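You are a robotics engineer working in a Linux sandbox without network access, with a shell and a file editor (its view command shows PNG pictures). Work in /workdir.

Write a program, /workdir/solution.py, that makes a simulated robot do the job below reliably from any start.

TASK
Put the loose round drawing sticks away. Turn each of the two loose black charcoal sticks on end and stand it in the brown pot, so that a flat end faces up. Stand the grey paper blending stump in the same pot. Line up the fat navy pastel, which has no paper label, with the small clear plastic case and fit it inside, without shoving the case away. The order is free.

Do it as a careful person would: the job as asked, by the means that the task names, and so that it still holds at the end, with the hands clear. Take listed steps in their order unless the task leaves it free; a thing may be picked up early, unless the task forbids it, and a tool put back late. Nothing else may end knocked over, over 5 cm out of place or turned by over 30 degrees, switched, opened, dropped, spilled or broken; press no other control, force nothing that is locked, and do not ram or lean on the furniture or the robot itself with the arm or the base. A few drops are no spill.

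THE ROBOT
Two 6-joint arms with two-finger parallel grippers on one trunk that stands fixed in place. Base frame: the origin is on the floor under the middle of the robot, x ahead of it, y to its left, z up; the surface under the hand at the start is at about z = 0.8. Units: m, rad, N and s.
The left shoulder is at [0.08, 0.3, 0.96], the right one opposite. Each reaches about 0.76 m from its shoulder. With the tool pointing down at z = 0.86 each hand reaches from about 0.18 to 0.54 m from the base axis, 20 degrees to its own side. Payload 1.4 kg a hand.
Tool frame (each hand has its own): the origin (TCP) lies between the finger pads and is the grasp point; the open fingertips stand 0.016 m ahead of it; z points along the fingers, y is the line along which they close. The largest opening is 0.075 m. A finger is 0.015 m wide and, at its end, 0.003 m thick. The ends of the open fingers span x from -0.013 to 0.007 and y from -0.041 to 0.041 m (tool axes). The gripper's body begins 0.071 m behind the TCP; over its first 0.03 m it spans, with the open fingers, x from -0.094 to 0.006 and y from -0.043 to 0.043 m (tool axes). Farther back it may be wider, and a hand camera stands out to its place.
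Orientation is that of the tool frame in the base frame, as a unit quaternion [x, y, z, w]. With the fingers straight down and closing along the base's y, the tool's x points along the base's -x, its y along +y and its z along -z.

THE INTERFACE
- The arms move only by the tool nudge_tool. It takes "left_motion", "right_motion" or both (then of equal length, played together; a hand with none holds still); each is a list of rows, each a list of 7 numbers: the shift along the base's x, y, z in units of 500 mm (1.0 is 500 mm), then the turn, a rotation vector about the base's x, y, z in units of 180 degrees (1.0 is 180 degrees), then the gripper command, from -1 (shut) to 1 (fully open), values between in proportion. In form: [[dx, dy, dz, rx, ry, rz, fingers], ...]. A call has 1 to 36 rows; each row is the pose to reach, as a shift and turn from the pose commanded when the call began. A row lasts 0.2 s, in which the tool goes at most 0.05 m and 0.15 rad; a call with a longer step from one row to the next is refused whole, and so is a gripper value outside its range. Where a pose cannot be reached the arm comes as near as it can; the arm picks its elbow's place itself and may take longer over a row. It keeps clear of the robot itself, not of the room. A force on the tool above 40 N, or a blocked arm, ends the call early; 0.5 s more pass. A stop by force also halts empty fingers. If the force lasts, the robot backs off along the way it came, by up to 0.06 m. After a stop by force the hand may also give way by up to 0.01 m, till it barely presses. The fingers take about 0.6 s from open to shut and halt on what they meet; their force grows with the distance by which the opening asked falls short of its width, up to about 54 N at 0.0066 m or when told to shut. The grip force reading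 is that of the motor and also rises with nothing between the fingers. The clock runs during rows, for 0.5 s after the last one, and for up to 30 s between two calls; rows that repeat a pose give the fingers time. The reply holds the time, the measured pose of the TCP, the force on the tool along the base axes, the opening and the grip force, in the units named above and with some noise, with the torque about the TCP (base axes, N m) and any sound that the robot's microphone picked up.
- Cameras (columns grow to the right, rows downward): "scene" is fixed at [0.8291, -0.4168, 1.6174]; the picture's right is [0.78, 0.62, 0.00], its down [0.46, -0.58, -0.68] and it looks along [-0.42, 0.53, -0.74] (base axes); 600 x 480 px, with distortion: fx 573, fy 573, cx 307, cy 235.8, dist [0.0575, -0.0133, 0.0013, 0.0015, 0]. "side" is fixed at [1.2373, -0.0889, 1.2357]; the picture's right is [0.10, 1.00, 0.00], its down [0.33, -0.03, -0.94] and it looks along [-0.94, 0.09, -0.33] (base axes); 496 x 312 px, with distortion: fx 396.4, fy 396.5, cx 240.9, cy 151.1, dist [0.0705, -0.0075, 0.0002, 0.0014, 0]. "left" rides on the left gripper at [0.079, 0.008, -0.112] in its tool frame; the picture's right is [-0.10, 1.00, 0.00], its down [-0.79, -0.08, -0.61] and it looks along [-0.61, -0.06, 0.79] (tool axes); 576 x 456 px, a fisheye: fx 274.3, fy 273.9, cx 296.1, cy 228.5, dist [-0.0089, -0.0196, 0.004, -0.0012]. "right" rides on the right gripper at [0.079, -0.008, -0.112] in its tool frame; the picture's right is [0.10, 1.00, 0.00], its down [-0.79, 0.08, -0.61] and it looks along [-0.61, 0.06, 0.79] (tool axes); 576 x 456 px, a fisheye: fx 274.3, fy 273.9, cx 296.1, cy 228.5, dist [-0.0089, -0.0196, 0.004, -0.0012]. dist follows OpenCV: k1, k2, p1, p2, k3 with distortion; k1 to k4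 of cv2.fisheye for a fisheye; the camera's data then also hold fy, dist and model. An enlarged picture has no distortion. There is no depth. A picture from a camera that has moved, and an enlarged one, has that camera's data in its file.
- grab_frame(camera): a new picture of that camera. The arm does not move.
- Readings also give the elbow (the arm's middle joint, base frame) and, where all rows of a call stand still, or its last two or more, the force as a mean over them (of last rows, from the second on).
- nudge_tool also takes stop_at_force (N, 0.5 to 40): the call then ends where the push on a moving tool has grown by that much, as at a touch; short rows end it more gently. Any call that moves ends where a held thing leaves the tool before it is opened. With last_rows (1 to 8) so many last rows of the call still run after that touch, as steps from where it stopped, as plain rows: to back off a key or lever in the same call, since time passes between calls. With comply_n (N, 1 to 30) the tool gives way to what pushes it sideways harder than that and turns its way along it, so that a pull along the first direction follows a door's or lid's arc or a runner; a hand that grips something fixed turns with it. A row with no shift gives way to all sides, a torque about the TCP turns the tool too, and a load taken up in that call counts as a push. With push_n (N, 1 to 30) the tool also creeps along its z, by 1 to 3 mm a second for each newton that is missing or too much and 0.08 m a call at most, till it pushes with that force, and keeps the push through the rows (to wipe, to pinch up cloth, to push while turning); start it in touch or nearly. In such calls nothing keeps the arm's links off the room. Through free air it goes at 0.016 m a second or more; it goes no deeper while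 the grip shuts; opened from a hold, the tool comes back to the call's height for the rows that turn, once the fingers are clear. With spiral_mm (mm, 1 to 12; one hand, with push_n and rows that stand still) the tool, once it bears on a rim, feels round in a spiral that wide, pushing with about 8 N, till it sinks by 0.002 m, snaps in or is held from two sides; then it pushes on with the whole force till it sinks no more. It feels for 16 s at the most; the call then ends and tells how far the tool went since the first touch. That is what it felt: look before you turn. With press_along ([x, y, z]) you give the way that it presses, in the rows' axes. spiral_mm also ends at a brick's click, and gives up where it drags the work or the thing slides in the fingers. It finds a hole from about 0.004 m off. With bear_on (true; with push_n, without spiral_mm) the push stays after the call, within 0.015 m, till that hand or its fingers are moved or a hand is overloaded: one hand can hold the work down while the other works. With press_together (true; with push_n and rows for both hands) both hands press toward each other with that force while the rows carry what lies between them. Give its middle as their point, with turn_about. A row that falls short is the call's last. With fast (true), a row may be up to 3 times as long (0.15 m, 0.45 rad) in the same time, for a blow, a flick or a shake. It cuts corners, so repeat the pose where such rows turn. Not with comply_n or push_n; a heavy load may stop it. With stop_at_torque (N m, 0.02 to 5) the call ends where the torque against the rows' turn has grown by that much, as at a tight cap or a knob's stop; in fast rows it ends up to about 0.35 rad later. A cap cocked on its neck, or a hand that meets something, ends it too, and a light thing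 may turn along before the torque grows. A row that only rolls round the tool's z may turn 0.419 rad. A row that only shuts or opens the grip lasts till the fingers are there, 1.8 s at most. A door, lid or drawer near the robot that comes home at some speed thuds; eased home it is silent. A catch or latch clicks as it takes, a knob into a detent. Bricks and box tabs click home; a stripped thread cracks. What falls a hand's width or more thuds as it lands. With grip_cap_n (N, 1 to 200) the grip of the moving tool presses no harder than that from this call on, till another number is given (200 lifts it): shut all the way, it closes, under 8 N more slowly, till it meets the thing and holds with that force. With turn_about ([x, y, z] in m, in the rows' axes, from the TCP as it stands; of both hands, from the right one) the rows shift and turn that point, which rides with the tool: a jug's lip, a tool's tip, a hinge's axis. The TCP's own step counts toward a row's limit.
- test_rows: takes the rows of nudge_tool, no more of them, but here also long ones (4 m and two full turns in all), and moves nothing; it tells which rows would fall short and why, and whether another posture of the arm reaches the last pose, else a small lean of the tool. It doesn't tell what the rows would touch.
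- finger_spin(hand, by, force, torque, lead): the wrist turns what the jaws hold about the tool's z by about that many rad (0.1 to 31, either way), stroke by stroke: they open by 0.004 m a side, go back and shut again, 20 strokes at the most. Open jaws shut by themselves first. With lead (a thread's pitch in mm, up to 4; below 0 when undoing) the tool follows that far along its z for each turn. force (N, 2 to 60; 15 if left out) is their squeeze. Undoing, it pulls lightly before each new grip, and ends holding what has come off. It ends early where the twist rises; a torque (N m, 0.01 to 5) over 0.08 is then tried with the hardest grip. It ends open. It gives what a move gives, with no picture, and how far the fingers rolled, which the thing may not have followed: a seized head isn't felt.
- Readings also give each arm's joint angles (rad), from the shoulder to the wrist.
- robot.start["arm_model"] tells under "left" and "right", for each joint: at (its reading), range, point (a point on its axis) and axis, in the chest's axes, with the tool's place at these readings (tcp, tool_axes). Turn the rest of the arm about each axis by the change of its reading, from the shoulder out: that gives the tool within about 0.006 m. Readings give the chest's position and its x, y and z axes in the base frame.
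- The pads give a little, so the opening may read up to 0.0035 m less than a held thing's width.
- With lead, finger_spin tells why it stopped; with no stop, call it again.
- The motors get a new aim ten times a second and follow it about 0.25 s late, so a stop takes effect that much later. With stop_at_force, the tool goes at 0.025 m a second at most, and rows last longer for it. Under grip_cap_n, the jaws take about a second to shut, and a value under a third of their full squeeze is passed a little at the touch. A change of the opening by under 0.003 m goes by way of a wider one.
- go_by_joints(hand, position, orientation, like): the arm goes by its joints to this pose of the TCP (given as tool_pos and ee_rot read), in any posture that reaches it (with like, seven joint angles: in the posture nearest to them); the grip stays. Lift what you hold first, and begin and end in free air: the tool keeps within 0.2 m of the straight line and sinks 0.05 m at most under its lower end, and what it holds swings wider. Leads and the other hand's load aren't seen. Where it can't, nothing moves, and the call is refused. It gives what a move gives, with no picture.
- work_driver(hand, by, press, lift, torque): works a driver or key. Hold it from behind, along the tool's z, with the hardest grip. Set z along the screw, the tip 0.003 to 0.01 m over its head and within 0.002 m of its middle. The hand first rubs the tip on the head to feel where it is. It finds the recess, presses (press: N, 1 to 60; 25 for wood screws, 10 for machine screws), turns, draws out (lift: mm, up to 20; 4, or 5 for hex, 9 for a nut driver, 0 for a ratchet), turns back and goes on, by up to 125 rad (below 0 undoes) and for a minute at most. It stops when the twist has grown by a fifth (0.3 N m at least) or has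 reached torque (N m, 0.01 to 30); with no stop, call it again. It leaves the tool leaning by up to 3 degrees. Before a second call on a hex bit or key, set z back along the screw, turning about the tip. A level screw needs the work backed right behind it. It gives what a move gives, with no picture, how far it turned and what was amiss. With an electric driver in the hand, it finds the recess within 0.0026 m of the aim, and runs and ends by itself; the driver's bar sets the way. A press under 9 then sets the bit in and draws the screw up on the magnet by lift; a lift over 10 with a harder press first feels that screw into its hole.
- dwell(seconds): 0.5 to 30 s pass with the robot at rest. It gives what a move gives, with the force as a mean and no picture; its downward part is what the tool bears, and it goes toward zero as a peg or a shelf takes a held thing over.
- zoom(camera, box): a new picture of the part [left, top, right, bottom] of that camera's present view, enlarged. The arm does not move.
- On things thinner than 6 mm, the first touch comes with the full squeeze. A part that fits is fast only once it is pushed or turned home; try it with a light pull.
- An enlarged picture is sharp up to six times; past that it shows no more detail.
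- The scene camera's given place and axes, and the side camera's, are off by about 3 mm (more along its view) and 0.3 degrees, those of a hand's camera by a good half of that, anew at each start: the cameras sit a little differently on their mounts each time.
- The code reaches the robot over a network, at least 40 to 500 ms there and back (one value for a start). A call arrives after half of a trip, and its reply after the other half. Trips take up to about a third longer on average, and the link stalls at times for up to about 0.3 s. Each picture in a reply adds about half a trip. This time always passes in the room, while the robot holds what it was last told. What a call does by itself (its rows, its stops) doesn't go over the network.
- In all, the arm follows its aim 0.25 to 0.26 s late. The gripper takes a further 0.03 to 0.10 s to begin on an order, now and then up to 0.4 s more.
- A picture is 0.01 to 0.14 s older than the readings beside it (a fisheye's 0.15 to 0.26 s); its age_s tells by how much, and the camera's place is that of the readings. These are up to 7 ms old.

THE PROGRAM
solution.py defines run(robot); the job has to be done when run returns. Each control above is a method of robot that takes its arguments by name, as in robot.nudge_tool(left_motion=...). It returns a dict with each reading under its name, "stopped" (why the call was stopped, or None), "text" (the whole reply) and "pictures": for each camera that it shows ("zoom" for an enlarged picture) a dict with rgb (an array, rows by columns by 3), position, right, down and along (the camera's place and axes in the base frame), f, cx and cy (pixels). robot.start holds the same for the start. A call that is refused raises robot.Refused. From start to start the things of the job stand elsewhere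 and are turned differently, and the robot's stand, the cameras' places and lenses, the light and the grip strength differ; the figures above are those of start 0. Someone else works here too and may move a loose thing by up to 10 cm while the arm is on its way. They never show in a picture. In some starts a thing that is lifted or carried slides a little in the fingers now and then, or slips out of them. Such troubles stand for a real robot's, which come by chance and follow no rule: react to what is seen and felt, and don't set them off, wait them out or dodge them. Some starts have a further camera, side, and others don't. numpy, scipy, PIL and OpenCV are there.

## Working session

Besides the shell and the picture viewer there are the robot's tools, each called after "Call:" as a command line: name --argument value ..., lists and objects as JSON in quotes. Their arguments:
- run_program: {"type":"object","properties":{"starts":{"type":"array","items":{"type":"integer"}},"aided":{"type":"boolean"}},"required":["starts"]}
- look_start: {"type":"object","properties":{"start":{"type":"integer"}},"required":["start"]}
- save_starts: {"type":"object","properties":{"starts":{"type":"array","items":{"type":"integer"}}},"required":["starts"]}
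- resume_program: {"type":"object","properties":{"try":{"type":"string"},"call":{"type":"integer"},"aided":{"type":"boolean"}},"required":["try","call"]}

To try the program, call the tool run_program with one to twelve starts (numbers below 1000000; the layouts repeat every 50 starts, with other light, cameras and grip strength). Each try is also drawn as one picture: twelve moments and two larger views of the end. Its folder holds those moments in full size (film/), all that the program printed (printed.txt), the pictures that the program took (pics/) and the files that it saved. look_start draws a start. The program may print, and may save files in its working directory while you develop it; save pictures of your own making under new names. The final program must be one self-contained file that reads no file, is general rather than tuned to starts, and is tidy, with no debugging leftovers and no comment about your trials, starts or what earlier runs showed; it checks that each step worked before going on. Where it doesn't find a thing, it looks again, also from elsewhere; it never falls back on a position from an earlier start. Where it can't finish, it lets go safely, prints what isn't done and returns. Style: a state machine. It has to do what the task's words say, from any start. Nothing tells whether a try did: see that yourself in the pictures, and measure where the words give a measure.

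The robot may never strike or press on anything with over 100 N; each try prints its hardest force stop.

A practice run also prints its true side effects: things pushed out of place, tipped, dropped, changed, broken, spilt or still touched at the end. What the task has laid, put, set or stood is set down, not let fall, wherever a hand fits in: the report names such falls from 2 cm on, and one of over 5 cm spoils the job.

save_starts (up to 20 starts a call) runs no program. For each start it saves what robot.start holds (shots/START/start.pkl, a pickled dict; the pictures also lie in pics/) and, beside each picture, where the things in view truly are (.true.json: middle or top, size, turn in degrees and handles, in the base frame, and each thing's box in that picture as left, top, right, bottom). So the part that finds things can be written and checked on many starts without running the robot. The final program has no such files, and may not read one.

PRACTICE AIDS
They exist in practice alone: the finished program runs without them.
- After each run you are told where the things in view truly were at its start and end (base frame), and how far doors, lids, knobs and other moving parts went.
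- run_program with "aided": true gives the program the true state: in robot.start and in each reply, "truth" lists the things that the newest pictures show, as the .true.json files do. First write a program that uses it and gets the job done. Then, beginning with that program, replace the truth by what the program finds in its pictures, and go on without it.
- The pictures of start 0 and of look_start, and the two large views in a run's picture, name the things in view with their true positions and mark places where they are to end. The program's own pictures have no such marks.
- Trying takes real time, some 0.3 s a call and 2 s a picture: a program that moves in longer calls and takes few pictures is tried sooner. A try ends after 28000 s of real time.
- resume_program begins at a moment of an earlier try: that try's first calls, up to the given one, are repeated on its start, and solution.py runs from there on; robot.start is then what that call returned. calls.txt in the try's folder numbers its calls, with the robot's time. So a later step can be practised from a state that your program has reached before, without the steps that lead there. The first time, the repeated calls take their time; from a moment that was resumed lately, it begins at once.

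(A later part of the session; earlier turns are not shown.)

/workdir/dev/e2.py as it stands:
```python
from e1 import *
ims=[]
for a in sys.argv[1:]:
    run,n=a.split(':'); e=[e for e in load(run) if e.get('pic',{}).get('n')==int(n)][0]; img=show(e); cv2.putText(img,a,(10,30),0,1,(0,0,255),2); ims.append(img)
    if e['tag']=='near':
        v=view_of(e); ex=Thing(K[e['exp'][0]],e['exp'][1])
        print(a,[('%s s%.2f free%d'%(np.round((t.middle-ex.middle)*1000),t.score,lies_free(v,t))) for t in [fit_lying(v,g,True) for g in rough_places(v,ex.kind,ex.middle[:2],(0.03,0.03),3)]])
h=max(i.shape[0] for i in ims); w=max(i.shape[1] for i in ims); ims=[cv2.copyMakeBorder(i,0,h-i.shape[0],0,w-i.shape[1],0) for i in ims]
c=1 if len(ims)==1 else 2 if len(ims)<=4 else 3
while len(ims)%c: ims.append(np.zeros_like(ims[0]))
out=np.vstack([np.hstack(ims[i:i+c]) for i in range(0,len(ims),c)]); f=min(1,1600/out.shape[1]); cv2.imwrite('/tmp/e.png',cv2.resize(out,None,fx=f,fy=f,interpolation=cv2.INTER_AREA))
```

```bash
cd /workdir/runs/038_start320 && grep " r rows" moves.txt | cut -c1-210 | head -40
```

```text
#3 t11.1 send<swing r rows21 cmd -179,-172,63 got -179,-172,63 at 220,-470,950 F [ 1 -2  1]  | el1.92 G0 
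#94 t210.4 send<swing r rows29 cmd 193,401,-79 got 201,403,-74 at 421,-67,875 F [1 0 1]  T[bl 474,157,807 y-171 t63 f798] T[po 730,42,842 y-101 t0] | el1.04 G0 
#96 t214.8 send<go r rows13 cmd 13,25,-57 got 21,30,-56 at 442,-37,819 F [3 0 2]  T[bl 474,157,807 y-171 t63 f798] T[po 730,42,842 y-101 t0] | el0.89 G0 
#97 t217.2 send<go r rows8 cmd -8,-3,-0 got 2,3,-0 at 444,-35,819 F [11  5  3]  T[bl 474,157,807 y-171 t63 f798] T[po 730,42,842 y-101 t0] | el0.87 G0 
#98 t219.7 send<go r rows8 cmd -10,-6,0 got -8,-3,-0 at 436,-37,819 F [9 3 3]  T[bl 474,157,807 y-171 t63 f798] T[po 730,42,842 y-101 t0] | el0.90 G0 
#100 t222.7 send<go r rows8 cmd -11,-3,-1 got -19,-9,-1 at 417,-46,818 F [9 4 4]  T[bl 474,157,807 y-171 t63 f798] T[po 730,42,842 y-101 t0] | el0.99 G0 
#101 t225.2 send<go r rows8 cmd 8,7,-2 got -2,2,-0 at 416,-44,818 F [9 4 3]  T[bl 474,157,807 y-171 t63 f798] T[po 730,42,842 y-101 t0] | el0.98 G0 
#102 t227.5 send<go r rows7 cmd 10,5,-1 got 2,1,-0 at 418,-44,817 F [8 4 5]  T[bl 474,157,807 y-171 t63 f798] T[po 730,42,842 y-101 t0] | el0.98 G0 
#104 t230.3 send<go r rows7 cmd 6,1,1 got 1,-1,0 at 418,-45,817 F [8 3 4]  T[bl 474,157,807 y-171 t63 f798] T[po 730,42,842 y-101 t0] | el1.01 G0 
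#105 t232.8 send<go r rows8 cmd 6,2,1 got 11,6,1 at 430,-39,818 F [2 0 2]  T[bl 474,157,807 y-171 t63 f798] T[po 730,42,842 y-101 t0] | el0.99 G0 
#106 t235.1 send<go r rows7 cmd -6,-3,0 got -7,-4,-0 at 423,-43,818 F [8 5 3]  T[bl 474,157,807 y-171 t63 f798] T[po 730,42,842 y-101 t0] | el1.01 G0 
#108 t238.0 send<set_fingers<_set r rows1 cmd 0,0,0 got 0,0,-1 at 423,-43,817 F [-2 -2  1]  T[bl 474,157,807 y-171 t63 f798] T[po 730,42,842 y-101 t0] | el1.02 G19 
#109 t241.1 send<go r rows11 cmd 1,1,65 got 39,21,57 at 461,-22,874 F [-10  -7  -5]  T[na 461,-53,858 y79 t6] T[cl 428,24,813 y157 t0] | el0.83 G18 
#110 t247.0 send<swing r rows25 cmd -38,33,-1 got -77,10,-6 at 384,-12,868 F [5 3 0]  T[na 389,-44,858 y157 t15] T[cl 428,24,813 y157 t0] | el0.99 G18 
#112 t254.0 send<swing r rows24 cmd 28,-55,13 got 43,-44,22 at 428,-56,889 F [-1  0  0]  T[na 428,-80,880 y85 t7] T[cl 428,24,813 y157 t0] | el1.00 G18 
#118 t265.1 send<swing r rows30 cmd -79,156,-20 got -92,146,-30 at 336,91,860 F [ 2  2 -2]  T[na 346,51,844 y-158 t20] T[cl 428,24,813 y157 t0] | el0.81 G18 
#121 t273.7 send<swing r rows30 cmd 76,-156,22 got 91,-145,20 at 427,-54,879 F [-2 -1 -3]  T[na 428,-79,869 y85 t7] T[cl 428,24,813 y157 t0] | el0.99 G18 
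#127 t284.9 send<swing r rows30 cmd -70,143,-8 got -82,136,-4 at 345,82,875 F [3 5 0]  T[na 355,44,859 y-158 t19] T[cl 428,24,813 y157 t0] | el0.83 G18 
#130 t294.0 send<swing r rows30 cmd 66,-146,-3 got 74,-141,1 at 419,-59,876 F [5 3 0]  T[na 420,-84,867 y85 t8] T[cl 428,24,813 y157 t0] | el1.03 G19 
#131 t297.0 send<go r rows11 cmd -7,-9,-63 got -21,-17,-53 at 398,-76,823 F [0 0 1]  T[na 399,-99,821 y84 t13] T[cl 428,24,813 y157 t0] | el1.18 G18 
#132 t298.3 send<go r rows2 cmd -0,-0,-6 got -0,-1,-8 at 398,-76,815 F [0 1 1]  T[na 399,-100,813 y84 t13] T[cl 428,24,813 y157 t0] | el1.19 G18 
#133 t299.6 send<go r rows2 cmd -0,-0,-6 got 0,0,-2 at 398,-76,813 F [0 1 2]  T[na 399,-100,812 y84 t13] T[cl 428,24,813 y157 t0] | el1.19 G18 
#134 t300.8 send<go r rows2 cmd 0,0,3 got -0,0,0 at 398,-76,813 F [-2  0  2]  T[na 399,-100,812 y84 t13] T[cl 428,24,813 y157 t0] | el1.19 G18 
#135 t302.1 send<set_fingers<_set r rows1 cmd 0,0,0 got -1,-4,1 at 397,-80,814 F [1 0 2]  T[na 399,-100,811 y84 t13] T[cl 428,24,813 y157 t0] | el1.19 G0 
#136 t305.0 send<go r rows10 cmd 1,0,65 got 18,9,46 at 415,-71,860 F [-1  0 -4]  T[na 399,-100,811 y84 t13] T[cl 428,24,813 y157 t0] | el1.05 G0 
#137 t311.4 send<swing r rows28 cmd -191,-376,87 got -207,-384,101 at 208,-455,961 F [ 2 -1  1]  T[na 399,-100,811 y84 t13] | el1.90 G0 
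#198 t457.9 send<swing r rows27 cmd 168,368,-83 got 182,354,-88 at 390,-101,873 F [0 0 2]  T[bl 749,31,873 y-43 t77 f801] T[po 730,42,842 y-101 t0] | el1.42 G0 
#200 t462.1 send<go r rows12 cmd 18,27,-53 got 19,25,-53 at 409,-76,820 F [-1 -1  1]  T[bl 749,31,873 y-43 t77 f801] T[po 730,42,842 y-101 t0] | el1.34 G0 
#201 t464.2 send<go r rows6 cmd -0,2,-0 got -0,3,-1 at 409,-74,820 F [0 0 2]  T[bl 749,31,873 y-43 t77 f801] T[po 730,42,842 y-101 t0] | el1.34 G0 
#203 t467.3 send<go r rows8 cmd -11,-0,-0 got -13,-1,-1 at 395,-75,818 F [7 2 4]  T[bl 749,31,873 y-43 t77 f801] T[po 730,42,842 y-101 t0] | el1.40 G0 
#204 t469.5 send<go r rows7 cmd 2,1,1 got 2,1,0 at 397,-74,819 F [6 3 4]  T[bl 749,31,873 y-43 t77 f801] T[po 730,42,842 y-101 t0] | el1.40 G0 
#206 t472.4 send<set_fingers<_set r rows1 cmd 0,0,0 got -0,2,-1 at 397,-72,818 F [-2 -1  1]  T[bl 749,31,873 y-43 t77 f801] T[po 730,42,842 y-101 t0] | el1.42 G18 
#207 t475.0 send<go r rows8 cmd 0,0,65 got -1,-1,53 at 396,-73,871 F [ 2  0 -3]  T[na 398,-98,863 y84 t13] T[cl 428,24,813 y157 t0] | el1.29 G18 
#208 t480.8 send<swing r rows24 cmd 22,92,4 got 26,92,15 at 421,19,886 F [6 4 0]  T[na 426,-14,868 y160 t8] T[cl 428,24,813 y157 t0] | el0.99 G18 
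#210 t487.3 send<swing r rows22 cmd -32,-116,-4 got -36,-113,-10 at 385,-94,876 F [ 2  2 -1]  T[na 386,-116,869 y90 t13] T[cl 428,24,813 y157 t0] | el1.39 G18 
#216 t497.6 send<swing r rows25 cmd -88,191,-3 got -84,190,6 at 301,96,882 F [0 1 2]  T[na 315,55,865 y-168 t11] T[cl 428,24,813 y157 t0] | el1.15 G18 
#219 t505.2 send<swing r rows25 cmd 87,-192,-0 got 84,-190,-8 at 384,-94,874 F [3 3 0]  T[na 385,-117,868 y88 t14] T[cl 428,24,813 y157 t0] | el1.40 G19 
#225 t515.7 send<swing r rows26 cmd -89,192,-3 got -85,190,5 at 299,95,878 F [0 0 1]  T[na 313,54,863 y-171 t8] T[cl 428,24,813 y157 t0] | el1.16 G19 
#228 t523.4 send<swing r rows25 cmd 89,-191,-7 got 85,-189,-12 at 384,-94,866 F [1 0 0]  T[na 385,-116,861 y88 t14] T[cl 428,24,813 y157 t0] | el1.42 G19 
#229 t526.3 send<go r rows10 cmd 4,-4,-54 got 7,-4,-48 at 390,-97,818 F [1 1 2]  T[na 391,-120,813 y87 t12] T[cl 428,24,813 y157 t0] | el1.54 G19 
```

View /workdir/runs/038_start320/film.png

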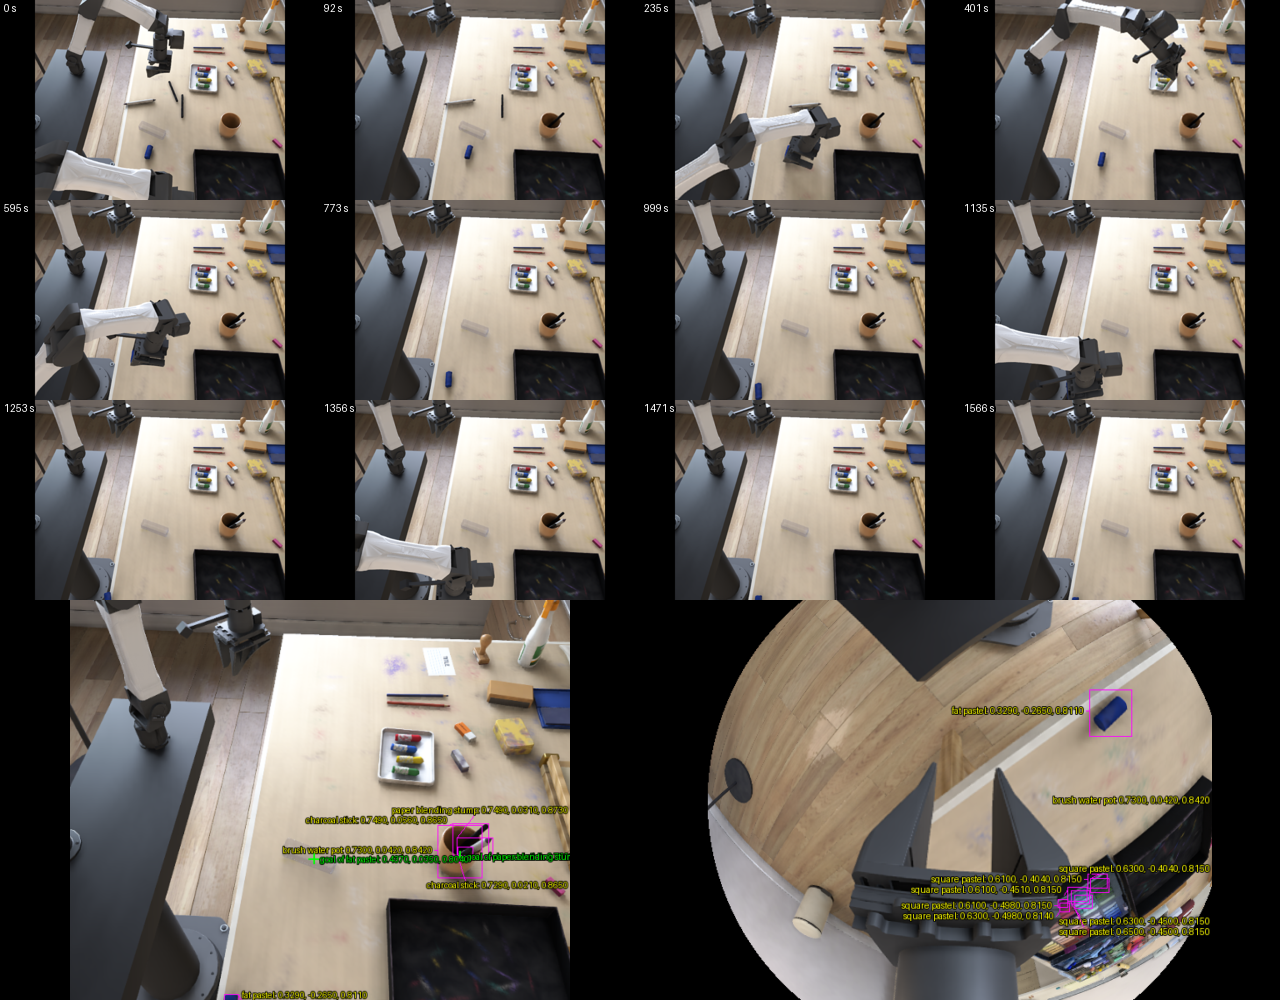

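```bash
cd /workdir && cat > solution.py <<'E'
import numpy as np
def run(robot):
    side='left'; rng=np.random.default_rng(1)
    def go(gaps,cap): return robot.nudge_tool(**{side+'_motion':[[0,0,0,0,0,0,2*g/75-1] for g in gaps]},grip_cap_n=cap)
    G=lambda r:1000*r[side+'_finger_gap']; F=lambda r:r[side+'_grasp_force']
    f=lambda r:'%.1f/%.0f'%(G(r),F(r))
    def A():
        a=go([10,10],20); b=go([0],20); return [a,b]
    def A2():
        a=go([9,9],20); b=go([0],20); return [a,b]
    def B(): return [go([0],20)]
    def D(): return [go([16,12,6.5,6.5],200)]
    for name,fn,n in (('A',A,25),('A2',A2,25),('B',B,60),('D',D,40)):
        o=[]
        for i in range(n):
            if i or name!='A': go([rng.uniform(31,37)],20)
            rs=fn(); o.append('>'.join(f(r) for r in rs))
            if any('heard' in r['text'] for r in rs): print(name,*o,'BROKE'); return
        print(name,*o)
E
```

```text
(no output)
```

Call:
resume_program --try "038_start317" --call 17

```text
start 317: the program ran to its end; ended at 83 s after 32 calls; force stops 0; side effects: charcoal broken; bit~0/0 is still touched; picture: runs/039_start317/film.png
truly, at the start (base frame, m): charcoal stick middle [0.503, 0.033, 0.805], turned -58.0 degrees; brush water pot middle [0.762, 0.044, 0.842], turned -7.0 degrees; charcoal stick middle [0.404, -0.025, 0.805], turned 54.0 degrees; paper blending stump middle [0.336, 0.155, 0.807], turned -114.0 degrees; fat pastel middle [0.299, -0.052, 0.811], turned 85.0 degrees; clear case top [0.377, -0.187, 0.804], turned -120.0 degrees; clear pastel case middle [0.377, -0.187, 0.813], turned -120.0 degrees; blue working pastel middle [0.594, 0.249, 0.812], turned -7.0 degrees; red working pastel middle [0.606, 0.285, 0.812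], turned -1.0 degrees; pastel dish middle [0.6, 0.23, 0.807], turned -94.0 degrees; yellow working pastel middle [0.606, 0.213, 0.812], turned -1.0 degrees; green working pastel middle [0.594, 0.177, 0.812], turned -7.0 degrees; square pastel middle [0.56, -0.504, 0.815], turned -90.0 degrees; sanguine pastel pencil middle [0.64, 0.42, 0.804], turned -2.0 degrees; square pastel middle [0.58, -0.504, 0.815], turned -89.0 degrees; indigo pastel pencil middle [0.64, 0.455, 0.804], turned 2.0 degrees
truly, at the end (base frame, m): charcoal stick middle [0.503, 0.033, 0.805], turned -58.0 degrees; brush water pot middle [0.762, 0.044, 0.842], turned -7.0 degrees; charcoal stick middle [7.797, -188.598, -60.003], turned 54.0 degrees; paper blending stump middle [0.336, 0.155, 0.807], turned -114.0 degrees; fat pastel middle [0.299, -0.052, 0.811], turned 85.0 degrees; clear case top [0.377, -0.187, 0.804], turned -120.0 degrees; clear pastel case middle [0.377, -0.187, 0.813], turned -120.0 degrees; green working pastel middle [0.594, 0.177, 0.812], turned -7.0 degrees; yellow working pastel middle [0.606, 0.213, 0.812], turned -1.0 degrees; pastel dish middle [0.6, 0.23, 0.807], turned -94.0 degrees; blue working pastel middle [0.594, 0.249, 0.812], turned -7.0 degrees; red working pastel middle [0.606, 0.285, 0.812], turned -1.0 degrees; thick pastel middle [0.725, 0.22, 0.809], turned -70.0 degrees; square pastel middle [0.56, -0.504, 0.815], turned -90.0 degrees; square pastel middle [0.56, -0.551, 0.815], turned -90.0 degrees; square pastel middle [0.58, -0.504, 0.815], turned -89.0 degrees
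A 10.1/1>9.0/29 9.9/3>9.2/17 9.9/2>9.0/32 9.9/3>9.2/17 10.8/0>9.2/20 11.5/0>8.7/36 10.8/0>9.2/20 9.9/0>9.0/30 10.8/0>9.2/20 11.7/0>8.7/36 11.7/0>6.9/26 BROKE
```

```bash
cd /workdir && cat > solution.py <<'E'
import numpy as np
def run(robot):
    side='left'; rng=np.random.default_rng(1)
    def go(gaps,cap): return robot.nudge_tool(**{side+'_motion':[[0,0,0,0,0,0,2*g/75-1] for g in gaps]},grip_cap_n=cap)
    G=lambda r:1000*r[side+'_finger_gap']; F=lambda r:r[side+'_grasp_force']
    f=lambda r:'%.0f'%F(r) if F(r)>1 else '(%.1f)'%G(r)
    for gaps,cap,n in (([8,8],20,30),([7.5,7.5],20,30),([7,7],20,30),([6,6],20,30),([0],20,120)):
        o=[]
        for i in range(n):
            go([rng.uniform(31,37)],20)
            r=go(gaps,cap); o.append(f(r))
            if 'heard' in r['text']: print(gaps,cap,*o,'BROKE'); return
        print(gaps,cap,*o)
E
```

```text
(no output)
```

Call:
resume_program --try "038_start317" --call 17

```text
start 317: the program ran to its end; ended at 46 s after 8 calls; force stops 0; side effects: charcoal broken; bit~0/0 is still touched; picture: runs/040_start317/film.png
truly, at the start (base frame, m): charcoal stick middle [0.503, 0.033, 0.805], turned -58.0 degrees; brush water pot middle [0.762, 0.044, 0.842], turned -7.0 degrees; charcoal stick middle [0.404, -0.025, 0.805], turned 54.0 degrees; paper blending stump middle [0.336, 0.155, 0.807], turned -114.0 degrees; fat pastel middle [0.299, -0.052, 0.811], turned 85.0 degrees; clear case top [0.377, -0.187, 0.804], turned -120.0 degrees; clear pastel case middle [0.377, -0.187, 0.813], turned -120.0 degrees; blue working pastel middle [0.594, 0.249, 0.812], turned -7.0 degrees; red working pastel middle [0.606, 0.285, 0.812], turned -1.0 degrees; pastel dish middle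 [0.6, 0.23, 0.807], turned -94.0 degrees; yellow working pastel middle [0.606, 0.213, 0.812], turned -1.0 degrees; green working pastel middle [0.594, 0.177, 0.812], turned -7.0 degrees; square pastel middle [0.56, -0.504, 0.815], turned -90.0 degrees; sanguine pastel pencil middle [0.64, 0.42, 0.804], turned -2.0 degrees; square pastel middle [0.58, -0.504, 0.815], turned -89.0 degrees; indigo pastel pencil middle [0.64, 0.455, 0.804], turned 2.0 degrees
truly, at the end (base frame, m): charcoal stick middle [0.503, 0.033, 0.805], turned -58.0 degrees; brush water pot middle [0.762, 0.044, 0.842], turned -7.0 degrees; charcoal stick middle [7.796, -188.597, -60.0], turned 55.0 degrees; paper blending stump middle [0.336, 0.155, 0.807], turned -114.0 degrees; fat pastel middle [0.299, -0.052, 0.811], turned 85.0 degrees; clear case top [0.377, -0.187, 0.804], turned -120.0 degrees; clear pastel case middle [0.377, -0.187, 0.813], turned -120.0 degrees; green working pastel middle [0.594, 0.177, 0.812], turned -7.0 degrees; yellow working pastel middle [0.606, 0.213, 0.812], turned -1.0 degrees; pastel dish middle [0.6, 0.23, 0.807], turned -94.0 degrees; blue working pastel middle [0.594, 0.249, 0.812], turned -7.0 degrees; red working pastel middle [0.606, 0.285, 0.812], turned -1.0 degrees; thick pastel middle [0.725, 0.22, 0.809], turned -70.0 degrees; square pastel middle [0.56, -0.504, 0.815], turned -90.0 degrees; square pastel middle [0.56, -0.551, 0.815], turned -90.0 degrees; square pastel middle [0.58, -0.504, 0.815], turned -89.0 degrees
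[8, 8] 20 28 33 28 (12.2) BROKE
```

```bash
cd /workdir && cat > solution.py <<'E'
import numpy as np
def run(robot):
    side='left'; rng=np.random.default_rng(1)
    def go(gaps,cap): return robot.nudge_tool(**{side+'_motion':[[0,0,0,0,0,0,2*g/75-1] for g in gaps]},grip_cap_n=cap)
    G=lambda r:1000*r[side+'_finger_gap']; F=lambda r:r[side+'_grasp_force']
    f=lambda r:'%.0f'%F(r) if F(r)>1 else '(%.1f)'%G(r)
    for gaps,cap,n in (([0],20,100),([0],18,40),([0],14,40),([0],10,40)):
        o=[]
        for i in range(n):
            r=go(gaps,cap); o.append(f(r))
            if 'heard' in r['text']: print(gaps,cap,*o,'BROKE'); return
            r=go([rng.uniform(31,37)],20)
            if 'heard' in r['text']: print(gaps,cap,*o,'BROKE opening'); return
        print(gaps,cap,*o)
E
cd dev; python e2.py 038_start317:17 2>&1 | tail -3
```

```text
038_start317:17 ['[-2.  0.  1.] s0.93 free1', '[-2.  0.  1.] s0.93 free1', '[-9. -8.  3.] s0.70 free1']
```

Call:
resume_program --try "038_start317" --call 17

```text
start 317: the program ran to its end; ended at 52 s after 11 calls; force stops 0; side effects: charcoal broken; bit~0/0 is still touched; picture: runs/041_start317/film.png
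truly, at the start (base frame, m): charcoal stick middle [0.503, 0.033, 0.805], turned -58.0 degrees; brush water pot middle [0.762, 0.044, 0.842], turned -7.0 degrees; charcoal stick middle [0.404, -0.025, 0.805], turned 54.0 degrees; paper blending stump middle [0.336, 0.155, 0.807], turned -114.0 degrees; fat pastel middle [0.299, -0.052, 0.811], turned 85.0 degrees; clear case top [0.377, -0.187, 0.804], turned -120.0 degrees; clear pastel case middle [0.377, -0.187, 0.813], turned -120.0 degrees; blue working pastel middle [0.594, 0.249, 0.812], turned -7.0 degrees; red working pastel middle [0.606, 0.285, 0.812], turned -1.0 degrees; pastel dish middle [0.6, 0.23, 0.807], turned -94.0 degrees; yellow working pastel middle [0.606, 0.213, 0.812], turned -1.0 degrees; green working pastel middle [0.594, 0.177, 0.812], turned -7.0 degrees; square pastel middle [0.56, -0.504, 0.815], turned -90.0 degrees; sanguine pastel pencil middle [0.64, 0.42, 0.804], turned -2.0 degrees; square pastel middle [0.58, -0.504, 0.815], turned -89.0 degrees; indigo pastel pencil middle [0.64, 0.455, 0.804], turned 2.0 degrees
truly, at the end (base frame, m): charcoal stick middle [0.503, 0.033, 0.805], turned -58.0 degrees; brush water pot middle [0.762, 0.044, 0.842], turned -7.0 degrees; charcoal stick middle [7.796, -188.597, -60.0], turned 54.0 degrees; paper blending stump middle [0.336, 0.155, 0.807], turned -114.0 degrees; fat pastel middle [0.299, -0.052, 0.811], turned 85.0 degrees; clear case top [0.377, -0.187, 0.804], turned -120.0 degrees; clear pastel case middle [0.377, -0.187, 0.813], turned -120.0 degrees; green working pastel middle [0.594, 0.177, 0.812], turned -7.0 degrees; yellow working pastel middle [0.606, 0.213, 0.812], turned -1.0 degrees; pastel dish middle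 [0.6, 0.23, 0.807], turned -94.0 degrees; blue working pastel middle [0.594, 0.249, 0.812], turned -7.0 degrees; red working pastel middle [0.606, 0.285, 0.812], turned -1.0 degrees; thick pastel middle [0.725, 0.22, 0.809], turned -70.0 degrees; square pastel middle [0.56, -0.504, 0.815], turned -90.0 degrees; square pastel middle [0.56, -0.551, 0.815], turned -90.0 degrees; square pastel middle [0.58, -0.504, 0.815], turned -89.0 degrees
[0] 20 28 32 34 26 34 17 BROKE
```

View /tmp/e.png

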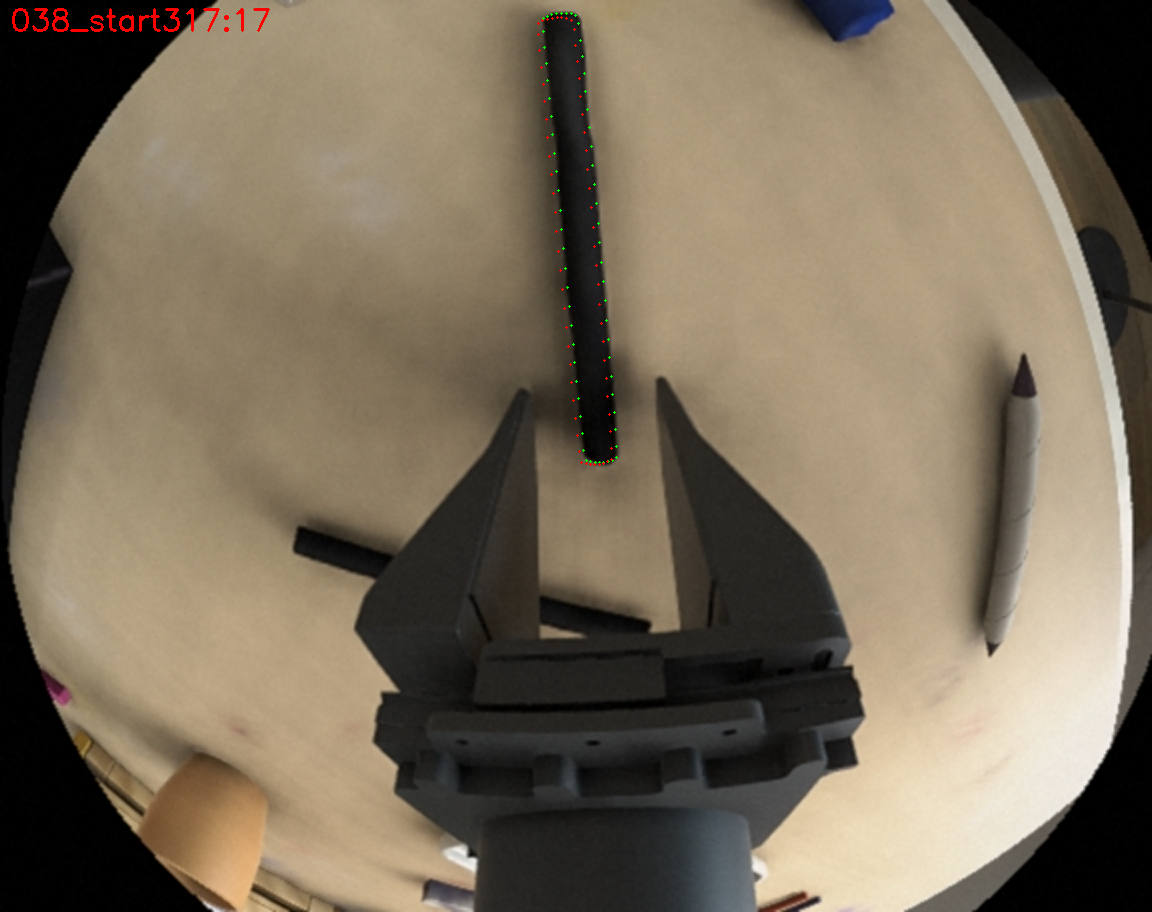

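```bash
cd /workdir && cat > solution.py <<'E'
import numpy as np
def run(robot):
    side='left'; rng=np.random.default_rng(1)
    def go(gaps,cap): return robot.nudge_tool(**{side+'_motion':[[0,0,0,0,0,0,2*g/75-1] for g in gaps]},grip_cap_n=cap)
    G=lambda r:1000*r[side+'_finger_gap']; F=lambda r:r[side+'_grasp_force']
    f=lambda r:'%.0f'%F(r) if F(r)>1 else '(%.1f)'%G(r)
    T=[([a,a],c) for c in (20,200,5) for a in (10,9.5,9)]+[([14,a,a],c) for c in (20,200) for a in (9.5,9)]+[([0],2),([0],5)]
    for gaps,cap in T:
        o=[]
        for i in range(14):
            go([rng.uniform(31,37)],20)
            r=go(gaps,cap); o.append(f(r))
            if 'heard' in r['text']: print(gaps,cap,*o,'BROKE'); return
        print(gaps,cap,*o,'t%.0f'%r['time'])
E
```

```text
(no output)
```

Call:
resume_program --try "032_start233" --call 54

```text
start 233: the program ran to its end; ended at 342 s after 142 calls; force stops 0; side effects: charcoal broken; picture: runs/042_start233/film.png
truly, at the start (base frame, m): charcoal stick middle [0.513, 0.079, 0.805], turned 86.0 degrees; brush water pot middle [0.744, 0.101, 0.842], turned 21.0 degrees; charcoal stick middle [0.365, 0.088, 0.805], turned -87.0 degrees; paper blending stump middle [0.419, 0.297, 0.807], turned 174.0 degrees; fat pastel middle [0.386, -0.157, 0.811], turned 23.0 degrees; clear case top [0.426, 0.014, 0.804], turned 89.0 degrees; green working pastel middle [0.644, 0.277, 0.812], turned -7.0 degrees; blue working pastel middle [0.644, 0.349, 0.812], turned -7.0 degrees; pastel dish middle [0.65, 0.33, 0.807], turned -94.0 degrees; yellow working pastel middle [0.656, 0.313, 0.812], turned -1.0 degrees; square pastel middle [0.61, -0.451, 0.815], turned -90.0 degrees; red working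 pastel middle [0.656, 0.385, 0.812], turned -1.0 degrees; square pastel middle [0.63, -0.45, 0.815], turned -90.0 degrees; clear pastel case middle [0.426, 0.014, 0.813], turned 89.0 degrees; square pastel middle [0.61, -0.498, 0.815], turned -89.0 degrees; square pastel middle [0.65, -0.45, 0.815], turned -90.0 degrees
truly, at the end (base frame, m): charcoal stick middle [0.758, 0.12, 0.866], turned 56.0 degrees; brush water pot middle [0.744, 0.101, 0.842], turned 20.0 degrees; charcoal stick middle [7.846, -188.5, -59.998], turned -88.0 degrees; paper blending stump middle [0.419, 0.297, 0.807], turned 174.0 degrees; fat pastel middle [0.386, -0.157, 0.811], turned 23.0 degrees; clear case top [0.426, 0.014, 0.804], turned 89.0 degrees; clear pastel case middle [0.426, 0.014, 0.813], turned 89.0 degrees; green working pastel middle [0.644, 0.277, 0.812], turned -7.0 degrees; yellow working pastel middle [0.656, 0.313, 0.812], turned -1.0 degrees; pastel dish middle [0.65, 0.33, 0.807], turned -94.0 degrees; blue working pastel middle [0.644, 0.349, 0.812], turned -7.0 degrees; red working pastel middle [0.656, 0.385, 0.812], turned -1.0 degrees; square pastel middle [0.61, -0.451, 0.815], turned -90.0 degrees; square pastel middle [0.61, -0.498, 0.815], turned -89.0 degrees; square pastel middle [0.61, -0.404, 0.815], turned -90.0 degrees; square pastel middle [0.61, -0.544, 0.815], turned -90.0 degrees
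[10, 10] 20 15 (10.9) (10.9) (9.9) (11.9) (10.2) (12.2) (15.3) (10.5) (10.2) (11.2) (10.2) (12.2) (11.2) t151
[9.5, 9.5] 20 (11.2) (9.9) (10.9) 4 (11.9) (11.9) (11.9) (11.9) (9.9) 1 (9.9) (10.9) 2 (10.5) t202
[9, 9] 20 (10.5) (9.9) (10.2) (11.2) 32 (11.9) 6 4 (10.9) (10.5) 4 (10.5) (10.5) (11.6) t256
[10, 10] 200 2 2 1 (9.9) (9.9) (9.9) (9.9) (9.9) (9.9) (9.9) (9.9) (9.9) (9.9) (9.9) t288
[9.5, 9.5] 200 (9.9) (9.9) (9.9) (9.9) (9.9) (9.9) (9.9) (9.9) 6 3 2 (9.9) (9.9) (9.9) t339
[9, 9] 200 5 BROKE
```

```bash
cd /workdir && cat > solution.py <<'E'
import numpy as np
def run(robot):
    side='left'
    def go(gaps,cap): return robot.nudge_tool(**{side+'_motion':[[0,0,0,0,0,0,2*g/75-1] for g in gaps]},grip_cap_n=cap)
    G=lambda r:1000*r[side+'_finger_gap']; F=lambda r:r[side+'_grasp_force']
    for cap in (20,24,28,32,36,40,44,48,52,56,60,200):
        r=go([0,0],cap); print(cap,'%.1f/%.0f'%(G(r),F(r)),np.round(r[side+'_ft_force']),end='; ')
        if 'heard' in r['text']: print('BROKE'); print(r['text'][:1500]); return
E
```

```text
(no output)
```

Call:
resume_program --try "038_start317" --call 17

```text
start 317: the program ran to its end; ended at 38 s after 5 calls; force stops 0; side effects: charcoal broken; bit~0/0 is still touched; picture: runs/043_start317/film.png
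truly, at the start (base frame, m): charcoal stick middle [0.503, 0.033, 0.805], turned -58.0 degrees; brush water pot middle [0.762, 0.044, 0.842], turned -7.0 degrees; charcoal stick middle [0.404, -0.025, 0.805], turned 54.0 degrees; paper blending stump middle [0.336, 0.155, 0.807], turned -114.0 degrees; fat pastel middle [0.299, -0.052, 0.811], turned 85.0 degrees; clear case top [0.377, -0.187, 0.804], turned -120.0 degrees; clear pastel case middle [0.377, -0.187, 0.813], turned -120.0 degrees; blue working pastel middle [0.594, 0.249, 0.812], turned -7.0 degrees; red working pastel middle [0.606, 0.285, 0.812], turned -1.0 degrees; pastel dish middle [0.6, 0.23, 0.807], turned -94.0 degrees; yellow working pastel middle [0.606, 0.213, 0.812], turned -1.0 degrees; green working pastel middle [0.594, 0.177, 0.812], turned -7.0 degrees; square pastel middle [0.56, -0.504, 0.815], turned -90.0 degrees; sanguine pastel pencil middle [0.64, 0.42, 0.804], turned -2.0 degrees; square pastel middle [0.58, -0.504, 0.815], turned -89.0 degrees; indigo pastel pencil middle [0.64, 0.455, 0.804], turned 2.0 degrees
truly, at the end (base frame, m): charcoal stick middle [0.503, 0.033, 0.805], turned -58.0 degrees; brush water pot middle [0.762, 0.044, 0.842], turned -7.0 degrees; charcoal stick middle [7.796, -188.597, -60.002], turned 55.0 degrees; paper blending stump middle [0.336, 0.155, 0.807], turned -114.0 degrees; fat pastel middle [0.299, -0.052, 0.811], turned 85.0 degrees; clear case top [0.377, -0.187, 0.804], turned -120.0 degrees; clear pastel case middle [0.377, -0.187, 0.813], turned -120.0 degrees; green working pastel middle [0.594, 0.177, 0.812], turned -7.0 degrees; yellow working pastel middle [0.606, 0.213, 0.812], turned -1.0 degrees; pastel dish middle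 [0.6, 0.23, 0.807], turned -94.0 degrees; blue working pastel middle [0.594, 0.249, 0.812], turned -7.0 degrees; red working pastel middle [0.606, 0.285, 0.812], turned -1.0 degrees; thick pastel middle [0.725, 0.22, 0.809], turned -70.0 degrees; square pastel middle [0.56, -0.504, 0.815], turned -90.0 degrees; square pastel middle [0.56, -0.551, 0.815], turned -90.0 degrees; square pastel middle [0.58, -0.504, 0.815], turned -89.0 degrees
20 9.0/28 [0. 2. 3.]; 24 9.0/28 [1. 2. 4.]; 28 9.0/29 [2. 1. 4.]; 32 9.0/28 [2. 0. 3.]; 36 6.9/52 [1. 0. 3.]; BROKE
time: 37.6
left_tool_pos: [0.4321, 0.0045, 0.8191]
left_ee_rot: [-0.405, 0.905, -0.068, -0.113]
left_ft_force: [1.2, 0.2, 3.0]
left_mean force: [2.24, 0.15, 4.26]
left_torque: [0.04, 0.02, 0.01]
left_finger_gap: 0.0069
left_grasp_force: 51.6
left_joint angles: [0.492, 0.988, 0.0, 1.073, 1.108, 1.307, 1.332]
left_elbow: [0.2718, 0.186, 1.1051]
right_tool_pos: [0.2208, -0.4701, 0.9501]
right_ee_rot: [0.39, 0.921, -0.001, -0.002]
right_ft_force: [0.8, -0.6, 0.3]
right_mean force: [1.03, -0.55, 0.4]
right_torque: [-0.01, -0.02, 0.0]
right_finger_gap: 0.0377
right_grasp_force: 0.0
right_joint angles: [-0.81, 0.033, 0.0, 1.911, 1.199, 1.574, -0.009]
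right_elbow: [0.08, -0.3209, 1.224]
left joints allow a turn about the tool's z of: [3.491, -0.698]
chest position: [0.0001, -0.0001, 0.96]
chest axes: [[1.0, 0.0, 0.0], [0.0, 1.0, 0.0], [0.0, 0.0, 1.0]]
heard: crash
```

Call:
resume_program --try "032_start233" --call 54

```text
start 233: the program ran to its end; ended at 113 s after 12 calls; force stops 0; side effects: charcoal is still touched; picture: runs/044_start233/film.png
truly, at the start (base frame, m): charcoal stick middle [0.513, 0.079, 0.805], turned 86.0 degrees; brush water pot middle [0.744, 0.101, 0.842], turned 21.0 degrees; charcoal stick middle [0.365, 0.088, 0.805], turned -87.0 degrees; paper blending stump middle [0.419, 0.297, 0.807], turned 174.0 degrees; fat pastel middle [0.386, -0.157, 0.811], turned 23.0 degrees; clear case top [0.426, 0.014, 0.804], turned 89.0 degrees; green working pastel middle [0.644, 0.277, 0.812], turned -7.0 degrees; blue working pastel middle [0.644, 0.349, 0.812], turned -7.0 degrees; pastel dish middle [0.65, 0.33, 0.807], turned -94.0 degrees; yellow working pastel middle [0.656, 0.313, 0.812], turned -1.0 degrees; square pastel middle [0.61, -0.451, 0.815], turned -90.0 degrees; red working pastel middle [0.656, 0.385, 0.812], turned -1.0 degrees; square pastel middle [0.63, -0.45, 0.815], turned -90.0 degrees; clear pastel case middle [0.426, 0.014, 0.813], turned 89.0 degrees; square pastel middle [0.61, -0.498, 0.815], turned -89.0 degrees; square pastel middle [0.65, -0.45, 0.815], turned -90.0 degrees
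truly, at the end (base frame, m): charcoal stick middle [0.758, 0.12, 0.866], turned 56.0 degrees; brush water pot middle [0.744, 0.101, 0.842], turned 20.0 degrees; charcoal stick middle [0.36, 0.085, 0.806], turned -88.0 degrees; paper blending stump middle [0.419, 0.297, 0.807], turned 174.0 degrees; fat pastel middle [0.386, -0.157, 0.811], turned 23.0 degrees; clear case top [0.426, 0.014, 0.804], turned 89.0 degrees; clear pastel case middle [0.426, 0.014, 0.813], turned 89.0 degrees; green working pastel middle [0.644, 0.277, 0.812], turned -7.0 degrees; yellow working pastel middle [0.656, 0.313, 0.812], turned -1.0 degrees; pastel dish middle [0.65, 0.33, 0.807], turned -94.0 degrees; blue working pastel middle [0.644, 0.349, 0.812], turned -7.0 degrees; red working pastel middle [0.656, 0.385, 0.812], turned -1.0 degrees; square pastel middle [0.61, -0.451, 0.815], turned -90.0 degrees; square pastel middle [0.61, -0.498, 0.815], turned -89.0 degrees; square pastel middle [0.61, -0.404, 0.815], turned -90.0 degrees; square pastel middle [0.61, -0.544, 0.815], turned -90.0 degrees
20 8.8/38 [-0.  3.  5.]; 24 8.8/38 [-1.  3.  5.]; 28 8.8/38 [-1.  3.  6.]; 32 8.8/39 [-1.  2.  6.]; 36 8.8/38 [-1.  2.  6.]; 40 8.8/39 [-2.  2.  6.]; 44 8.8/43 [-2.  3.  7.]; 48 8.8/44 [-1.  3.  6.]; 52 8.8/43 [-2.  3.  6.]; 56 8.8/43 [-2.  3.  6.]; 60 8.8/43 [-1.  2.  6.]; 200 8.8/43 [-1.  3.  6.];
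```

```bash
cd /workdir && cat > solution.py <<'E'
import numpy as np
def run(robot):
    side='left'; rng=np.random.default_rng(1)
    def go(gaps,cap,dz=0): return robot.nudge_tool(**{side+'_motion':[[0,0,dz*(i%2),0,0,0,2*float(g)/75-1] for i,g in enumerate(gaps)]},grip_cap_n=cap)
    G=lambda r:1000*r[side+'_finger_gap']; F=lambda r:r[side+'_grasp_force']
    f=lambda r:'%.0f'%F(r) if F(r)>1 else '(%.1f)'%G(r)
    ramp=lambda a,b,s:[*np.arange(a,b,-s),b,b]
    for name,gaps,dz,n in (('to14',ramp(20,14,0.5),0,4),('to14 moving',ramp(20,14,0.5),0.0002,4),('to12',ramp(20,12,0.5),0,4),('to10',ramp(16,10,0.5),0,8),('to9',ramp(16,9,0.5),0,12),('to8',ramp(16,8,0.5),0,20),('to7',ramp(16,7,0.5),0,20),('to7 1mm',ramp(16,7,1),0,20)):
        o=[]
        for i in range(n):
            a=go([rng.uniform(31,37)],20)
            r=go(gaps,200,dz); o.append(f(r))
            if 'heard' in r['text']: print(name,*o,'BROKE'); return
        print(name,len(gaps),'rows',*o,'dt%.1f'%(r['time']-a['time']))
E
```

```text
(no output)
```

Call:
resume_program --try "038_start317" --call 17

```text
start 317: the program ran to its end; ended at 154 s after 42 calls; force stops 0; side effects: charcoal broken; picture: runs/045_start317/film.png
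truly, at the start (base frame, m): charcoal stick middle [0.503, 0.033, 0.805], turned -58.0 degrees; brush water pot middle [0.762, 0.044, 0.842], turned -7.0 degrees; charcoal stick middle [0.404, -0.025, 0.805], turned 54.0 degrees; paper blending stump middle [0.336, 0.155, 0.807], turned -114.0 degrees; fat pastel middle [0.299, -0.052, 0.811], turned 85.0 degrees; clear case top [0.377, -0.187, 0.804], turned -120.0 degrees; clear pastel case middle [0.377, -0.187, 0.813], turned -120.0 degrees; blue working pastel middle [0.594, 0.249, 0.812], turned -7.0 degrees; red working pastel middle [0.606, 0.285, 0.812], turned -1.0 degrees; pastel dish middle [0.6, 0.23, 0.807], turned -94.0 degrees; yellow working pastel middle [0.606, 0.213, 0.812], turned -1.0 degrees; green working pastel middle [0.594, 0.177, 0.812], turned -7.0 degrees; square pastel middle [0.56, -0.504, 0.815], turned -90.0 degrees; sanguine pastel pencil middle [0.64, 0.42, 0.804], turned -2.0 degrees; square pastel middle [0.58, -0.504, 0.815], turned -89.0 degrees; indigo pastel pencil middle [0.64, 0.455, 0.804], turned 2.0 degrees
truly, at the end (base frame, m): charcoal stick middle [0.503, 0.033, 0.805], turned -58.0 degrees; brush water pot middle [0.762, 0.044, 0.842], turned -7.0 degrees; charcoal stick middle [7.8, -188.6, -59.995], turned 55.0 degrees; paper blending stump middle [0.336, 0.155, 0.807], turned -114.0 degrees; fat pastel middle [0.299, -0.052, 0.811], turned 85.0 degrees; clear case top [0.377, -0.187, 0.804], turned -120.0 degrees; clear pastel case middle [0.377, -0.187, 0.813], turned -120.0 degrees; green working pastel middle [0.594, 0.177, 0.812], turned -7.0 degrees; yellow working pastel middle [0.606, 0.213, 0.812], turned -1.0 degrees; pastel dish middle [0.6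, 0.23, 0.807], turned -94.0 degrees; blue working pastel middle [0.594, 0.249, 0.812], turned -7.0 degrees; red working pastel middle [0.606, 0.285, 0.812], turned -1.0 degrees; thick pastel middle [0.725, 0.22, 0.809], turned -70.0 degrees; square pastel middle [0.56, -0.504, 0.815], turned -90.0 degrees; square pastel middle [0.56, -0.551, 0.815], turned -90.0 degrees; square pastel middle [0.58, -0.504, 0.815], turned -89.0 degrees
to14 14 rows (14.0) (14.3) (13.8) (14.5) dt3.9
to14 moving 14 rows (13.8) (14.5) (13.6) (14.5) dt4.0
to12 18 rows (12.0) (11.5) (12.2) (11.5) dt5.1
to10 14 rows 2 3 (10.8) (10.6) 2 2 (10.1) 1 dt4.4
to9 (9.9) BROKE
```

```bash
cd /workdir && cat > solution.py <<'E'
import numpy as np
def run(robot):
    rng=np.random.default_rng(1); T=[0]
    def go(gaps,cap,side='left'):
        r=robot.nudge_tool(**{side+'_motion':[[0,0,0,0,0,0,2*float(g)/75-1] for i,g in enumerate(gaps)]},grip_cap_n=cap); r['dt']=r['time']-T[0]; T[0]=r['time']; return r
    f=lambda r,s='left':'%.1f/%.0f'%(1000*r[s+'_finger_gap'],r[s+'_grasp_force'])
    for gaps,cap,n in (([0],20,16),([0],7,8),([12,12],20,8),([14,14],200,6),([13,13],200,8),([12,12],200,8),([10.5,10.5],200,8)):
        o=[]
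        for i in range(n):
            go([rng.uniform(35,41)],20); r=go(gaps,cap); o.append(f(r))
        print('stump',gaps,cap,*o,'dt%.1f'%r['dt'])
    for gaps,cap,n in (([20],20,6),([20],200,6),([9],20,6),([9],200,6),([0],20,4),([0],7,3),([0],200,3)):
        o=[]
        for i in range(n):
            go([rng.uniform(35,41)],20,'right'); r=go(gaps,cap,'right'); o.append(f(r,'right')+'@%.1f'%r['dt'])
        print('empty',gaps,cap,*o)
E
sed -n 88,94p runs/038_start317/calls.txt
```

```text
88 168.1 s grab_frame
89 171.3 s nudge_tool
90 172.3 s nudge_tool
91 172.5 s grab_frame
92 172.8 s grab_frame
93 176.1 s nudge_tool
94 177.0 s nudge_tool
```

Call:
resume_program --try "038_start317" --call 92

```text
start 317: the program ran to its end; ended at 465 s after 192 calls; force stops 0; side effects: charcoal broken; stump is still touched; picture: runs/046_start317/film.png
truly, at the start (base frame, m): charcoal stick middle [0.503, 0.033, 0.805], turned -58.0 degrees; brush water pot middle [0.762, 0.044, 0.842], turned -7.0 degrees; charcoal stick middle [0.404, -0.025, 0.805], turned 54.0 degrees; paper blending stump middle [0.336, 0.155, 0.807], turned -114.0 degrees; fat pastel middle [0.299, -0.052, 0.811], turned 85.0 degrees; clear case top [0.377, -0.187, 0.804], turned -120.0 degrees; clear pastel case middle [0.377, -0.187, 0.813], turned -120.0 degrees; blue working pastel middle [0.594, 0.249, 0.812], turned -7.0 degrees; red working pastel middle [0.606, 0.285, 0.812], turned -1.0 degrees; pastel dish middle [0.6, 0.23, 0.807], turned -94.0 degrees; yellow working pastel middle [0.606, 0.213, 0.812], turned -1.0 degrees; green working pastel middle [0.594, 0.177, 0.812], turned -7.0 degrees; square pastel middle [0.56, -0.504, 0.815], turned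 -90.0 degrees; sanguine pastel pencil middle [0.64, 0.42, 0.804], turned -2.0 degrees; square pastel middle [0.58, -0.504, 0.815], turned -89.0 degrees; indigo pastel pencil middle [0.64, 0.455, 0.804], turned 2.0 degrees
truly, at the end (base frame, m): charcoal stick middle [0.739, 0.05, 0.866], turned 171.0 degrees; brush water pot middle [0.762, 0.044, 0.842], turned -7.0 degrees; charcoal stick middle [7.796, -188.597, -60.0], turned 56.0 degrees; paper blending stump middle [0.341, 0.156, 0.807], turned -115.0 degrees; fat pastel middle [0.299, -0.052, 0.811], turned 85.0 degrees; clear case top [0.377, -0.187, 0.804], turned -120.0 degrees; green working pastel middle [0.594, 0.177, 0.812], turned -7.0 degrees; yellow working pastel middle [0.606, 0.213, 0.812], turned -1.0 degrees; pastel dish middle [0.6, 0.23, 0.807], turned -94.0 degrees; blue working pastel middle [0.594, 0.249, 0.812], turned -7.0 degrees; clear pastel case middle [0.377, -0.187, 0.813], turned -120.0 degrees; red working pastel middle [0.606, 0.285, 0.812], turned -1.0 degrees; square pastel middle [0.56, -0.504, 0.815], turned -90.0 degrees; square pastel middle [0.56, -0.551, 0.815], turned -90.0 degrees; square pastel middle [0.58, -0.504, 0.815], turned -89.0 degrees; square pastel middle [0.56, -0.598, 0.815], turned -89.0 degrees
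stump [0] 20 13.3/17 13.1/17 13.3/17 13.3/16 13.3/17 13.3/15 13.3/16 13.3/16 13.3/17 13.1/18 13.3/16 13.1/18 13.3/16 13.3/16 13.1/17 13.3/18 dt2.7
stump [0] 7 13.3/11 13.3/12 13.3/10 13.6/7 13.6/7 13.1/25 13.3/11 13.6/9 dt2.7
stump [12, 12] 20 13.1/16 13.3/15 13.3/16 13.3/11 13.3/14 13.3/15 13.3/16 13.3/11 dt2.3
stump [14, 14] 200 14.5/1 14.5/1 14.5/1 14.5/0 14.5/1 14.5/0 dt1.3
stump [13, 13] 200 13.6/6 13.6/5 13.6/6 13.6/6 13.6/6 13.6/6 13.6/6 13.6/6 dt1.3
stump [12, 12] 200 13.3/11 13.1/15 13.1/15 13.1/15 13.1/15 13.1/15 13.1/16 13.1/15 dt1.4
stump [10.5, 10.5] 200 13.1/26 13.1/28 13.1/27 13.1/27 13.1/27 13.1/26 13.1/28 13.1/26 dt1.4
empty [20] 20 20.9/0@1.7 20.9/0@1.8 20.0/0@1.9 22.3/0@1.6 19.8/0@1.7 21.2/0@1.9
empty [20] 200 20.2/0@1.1 20.2/0@1.1 20.2/0@1.1 20.2/0@1.2 20.2/0@1.1 20.2/0@1.1
empty [9] 20 10.1/0@3.1 9.2/0@2.3 8.5/0@2.5 10.8/0@2.6 10.6/0@2.7 10.6/0@2.6
empty [9] 200 9.2/0@1.1 8.5/0@1.1 8.7/0@1.0 9.4/0@1.1 8.7/0@1.1 9.7/0@1.1
empty [0] 20 0.0/46@3.0 0.0/0@2.7 0.0/18@2.9 0.0/1@2.8
empty [0] 7 0.0/0@3.1 0.0/11@2.8 0.0/35@3.1
empty [0] 200 0.0/46@1.1 0.0/46@1.1 0.0/46@1.1
```

```bash
cd /workdir && cat > solution.py <<'E'
import numpy as np
def run(robot):
    rng=np.random.default_rng(1); s='right'
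    def go(gaps,cap): return robot.nudge_tool(**{s+'_motion':[[0,0,0,0,0,0,2*float(g)/75-1] for i,g in enumerate(gaps)]},grip_cap_n=cap)
    f=lambda r:'%.1f'%(1000*r[s+'_finger_gap'])+('/%.0f'%r[s+'_grasp_force'] if r[s+'_grasp_force']>0.5 else '')
    for a in (25,18,15,14,13,12,11,10,9,8,6,4,2):
        o=[]
        for i in range(5):
            go([rng.uniform(35,41)],200); o.append(f(go([a],200)))
        print(a,*o,'| then',*[f(robot.dwell(seconds=0.5+0.013*k)) for k in range(6)])
    go([35],200)
    for a in (20,12,9,6):
        go([35],200); print('cap20',a,f(go([a],20)),'| then',*[f(robot.dwell(seconds=0.5+0.013*k)) for k in range(6)])
E
```

```text
(no output)
```

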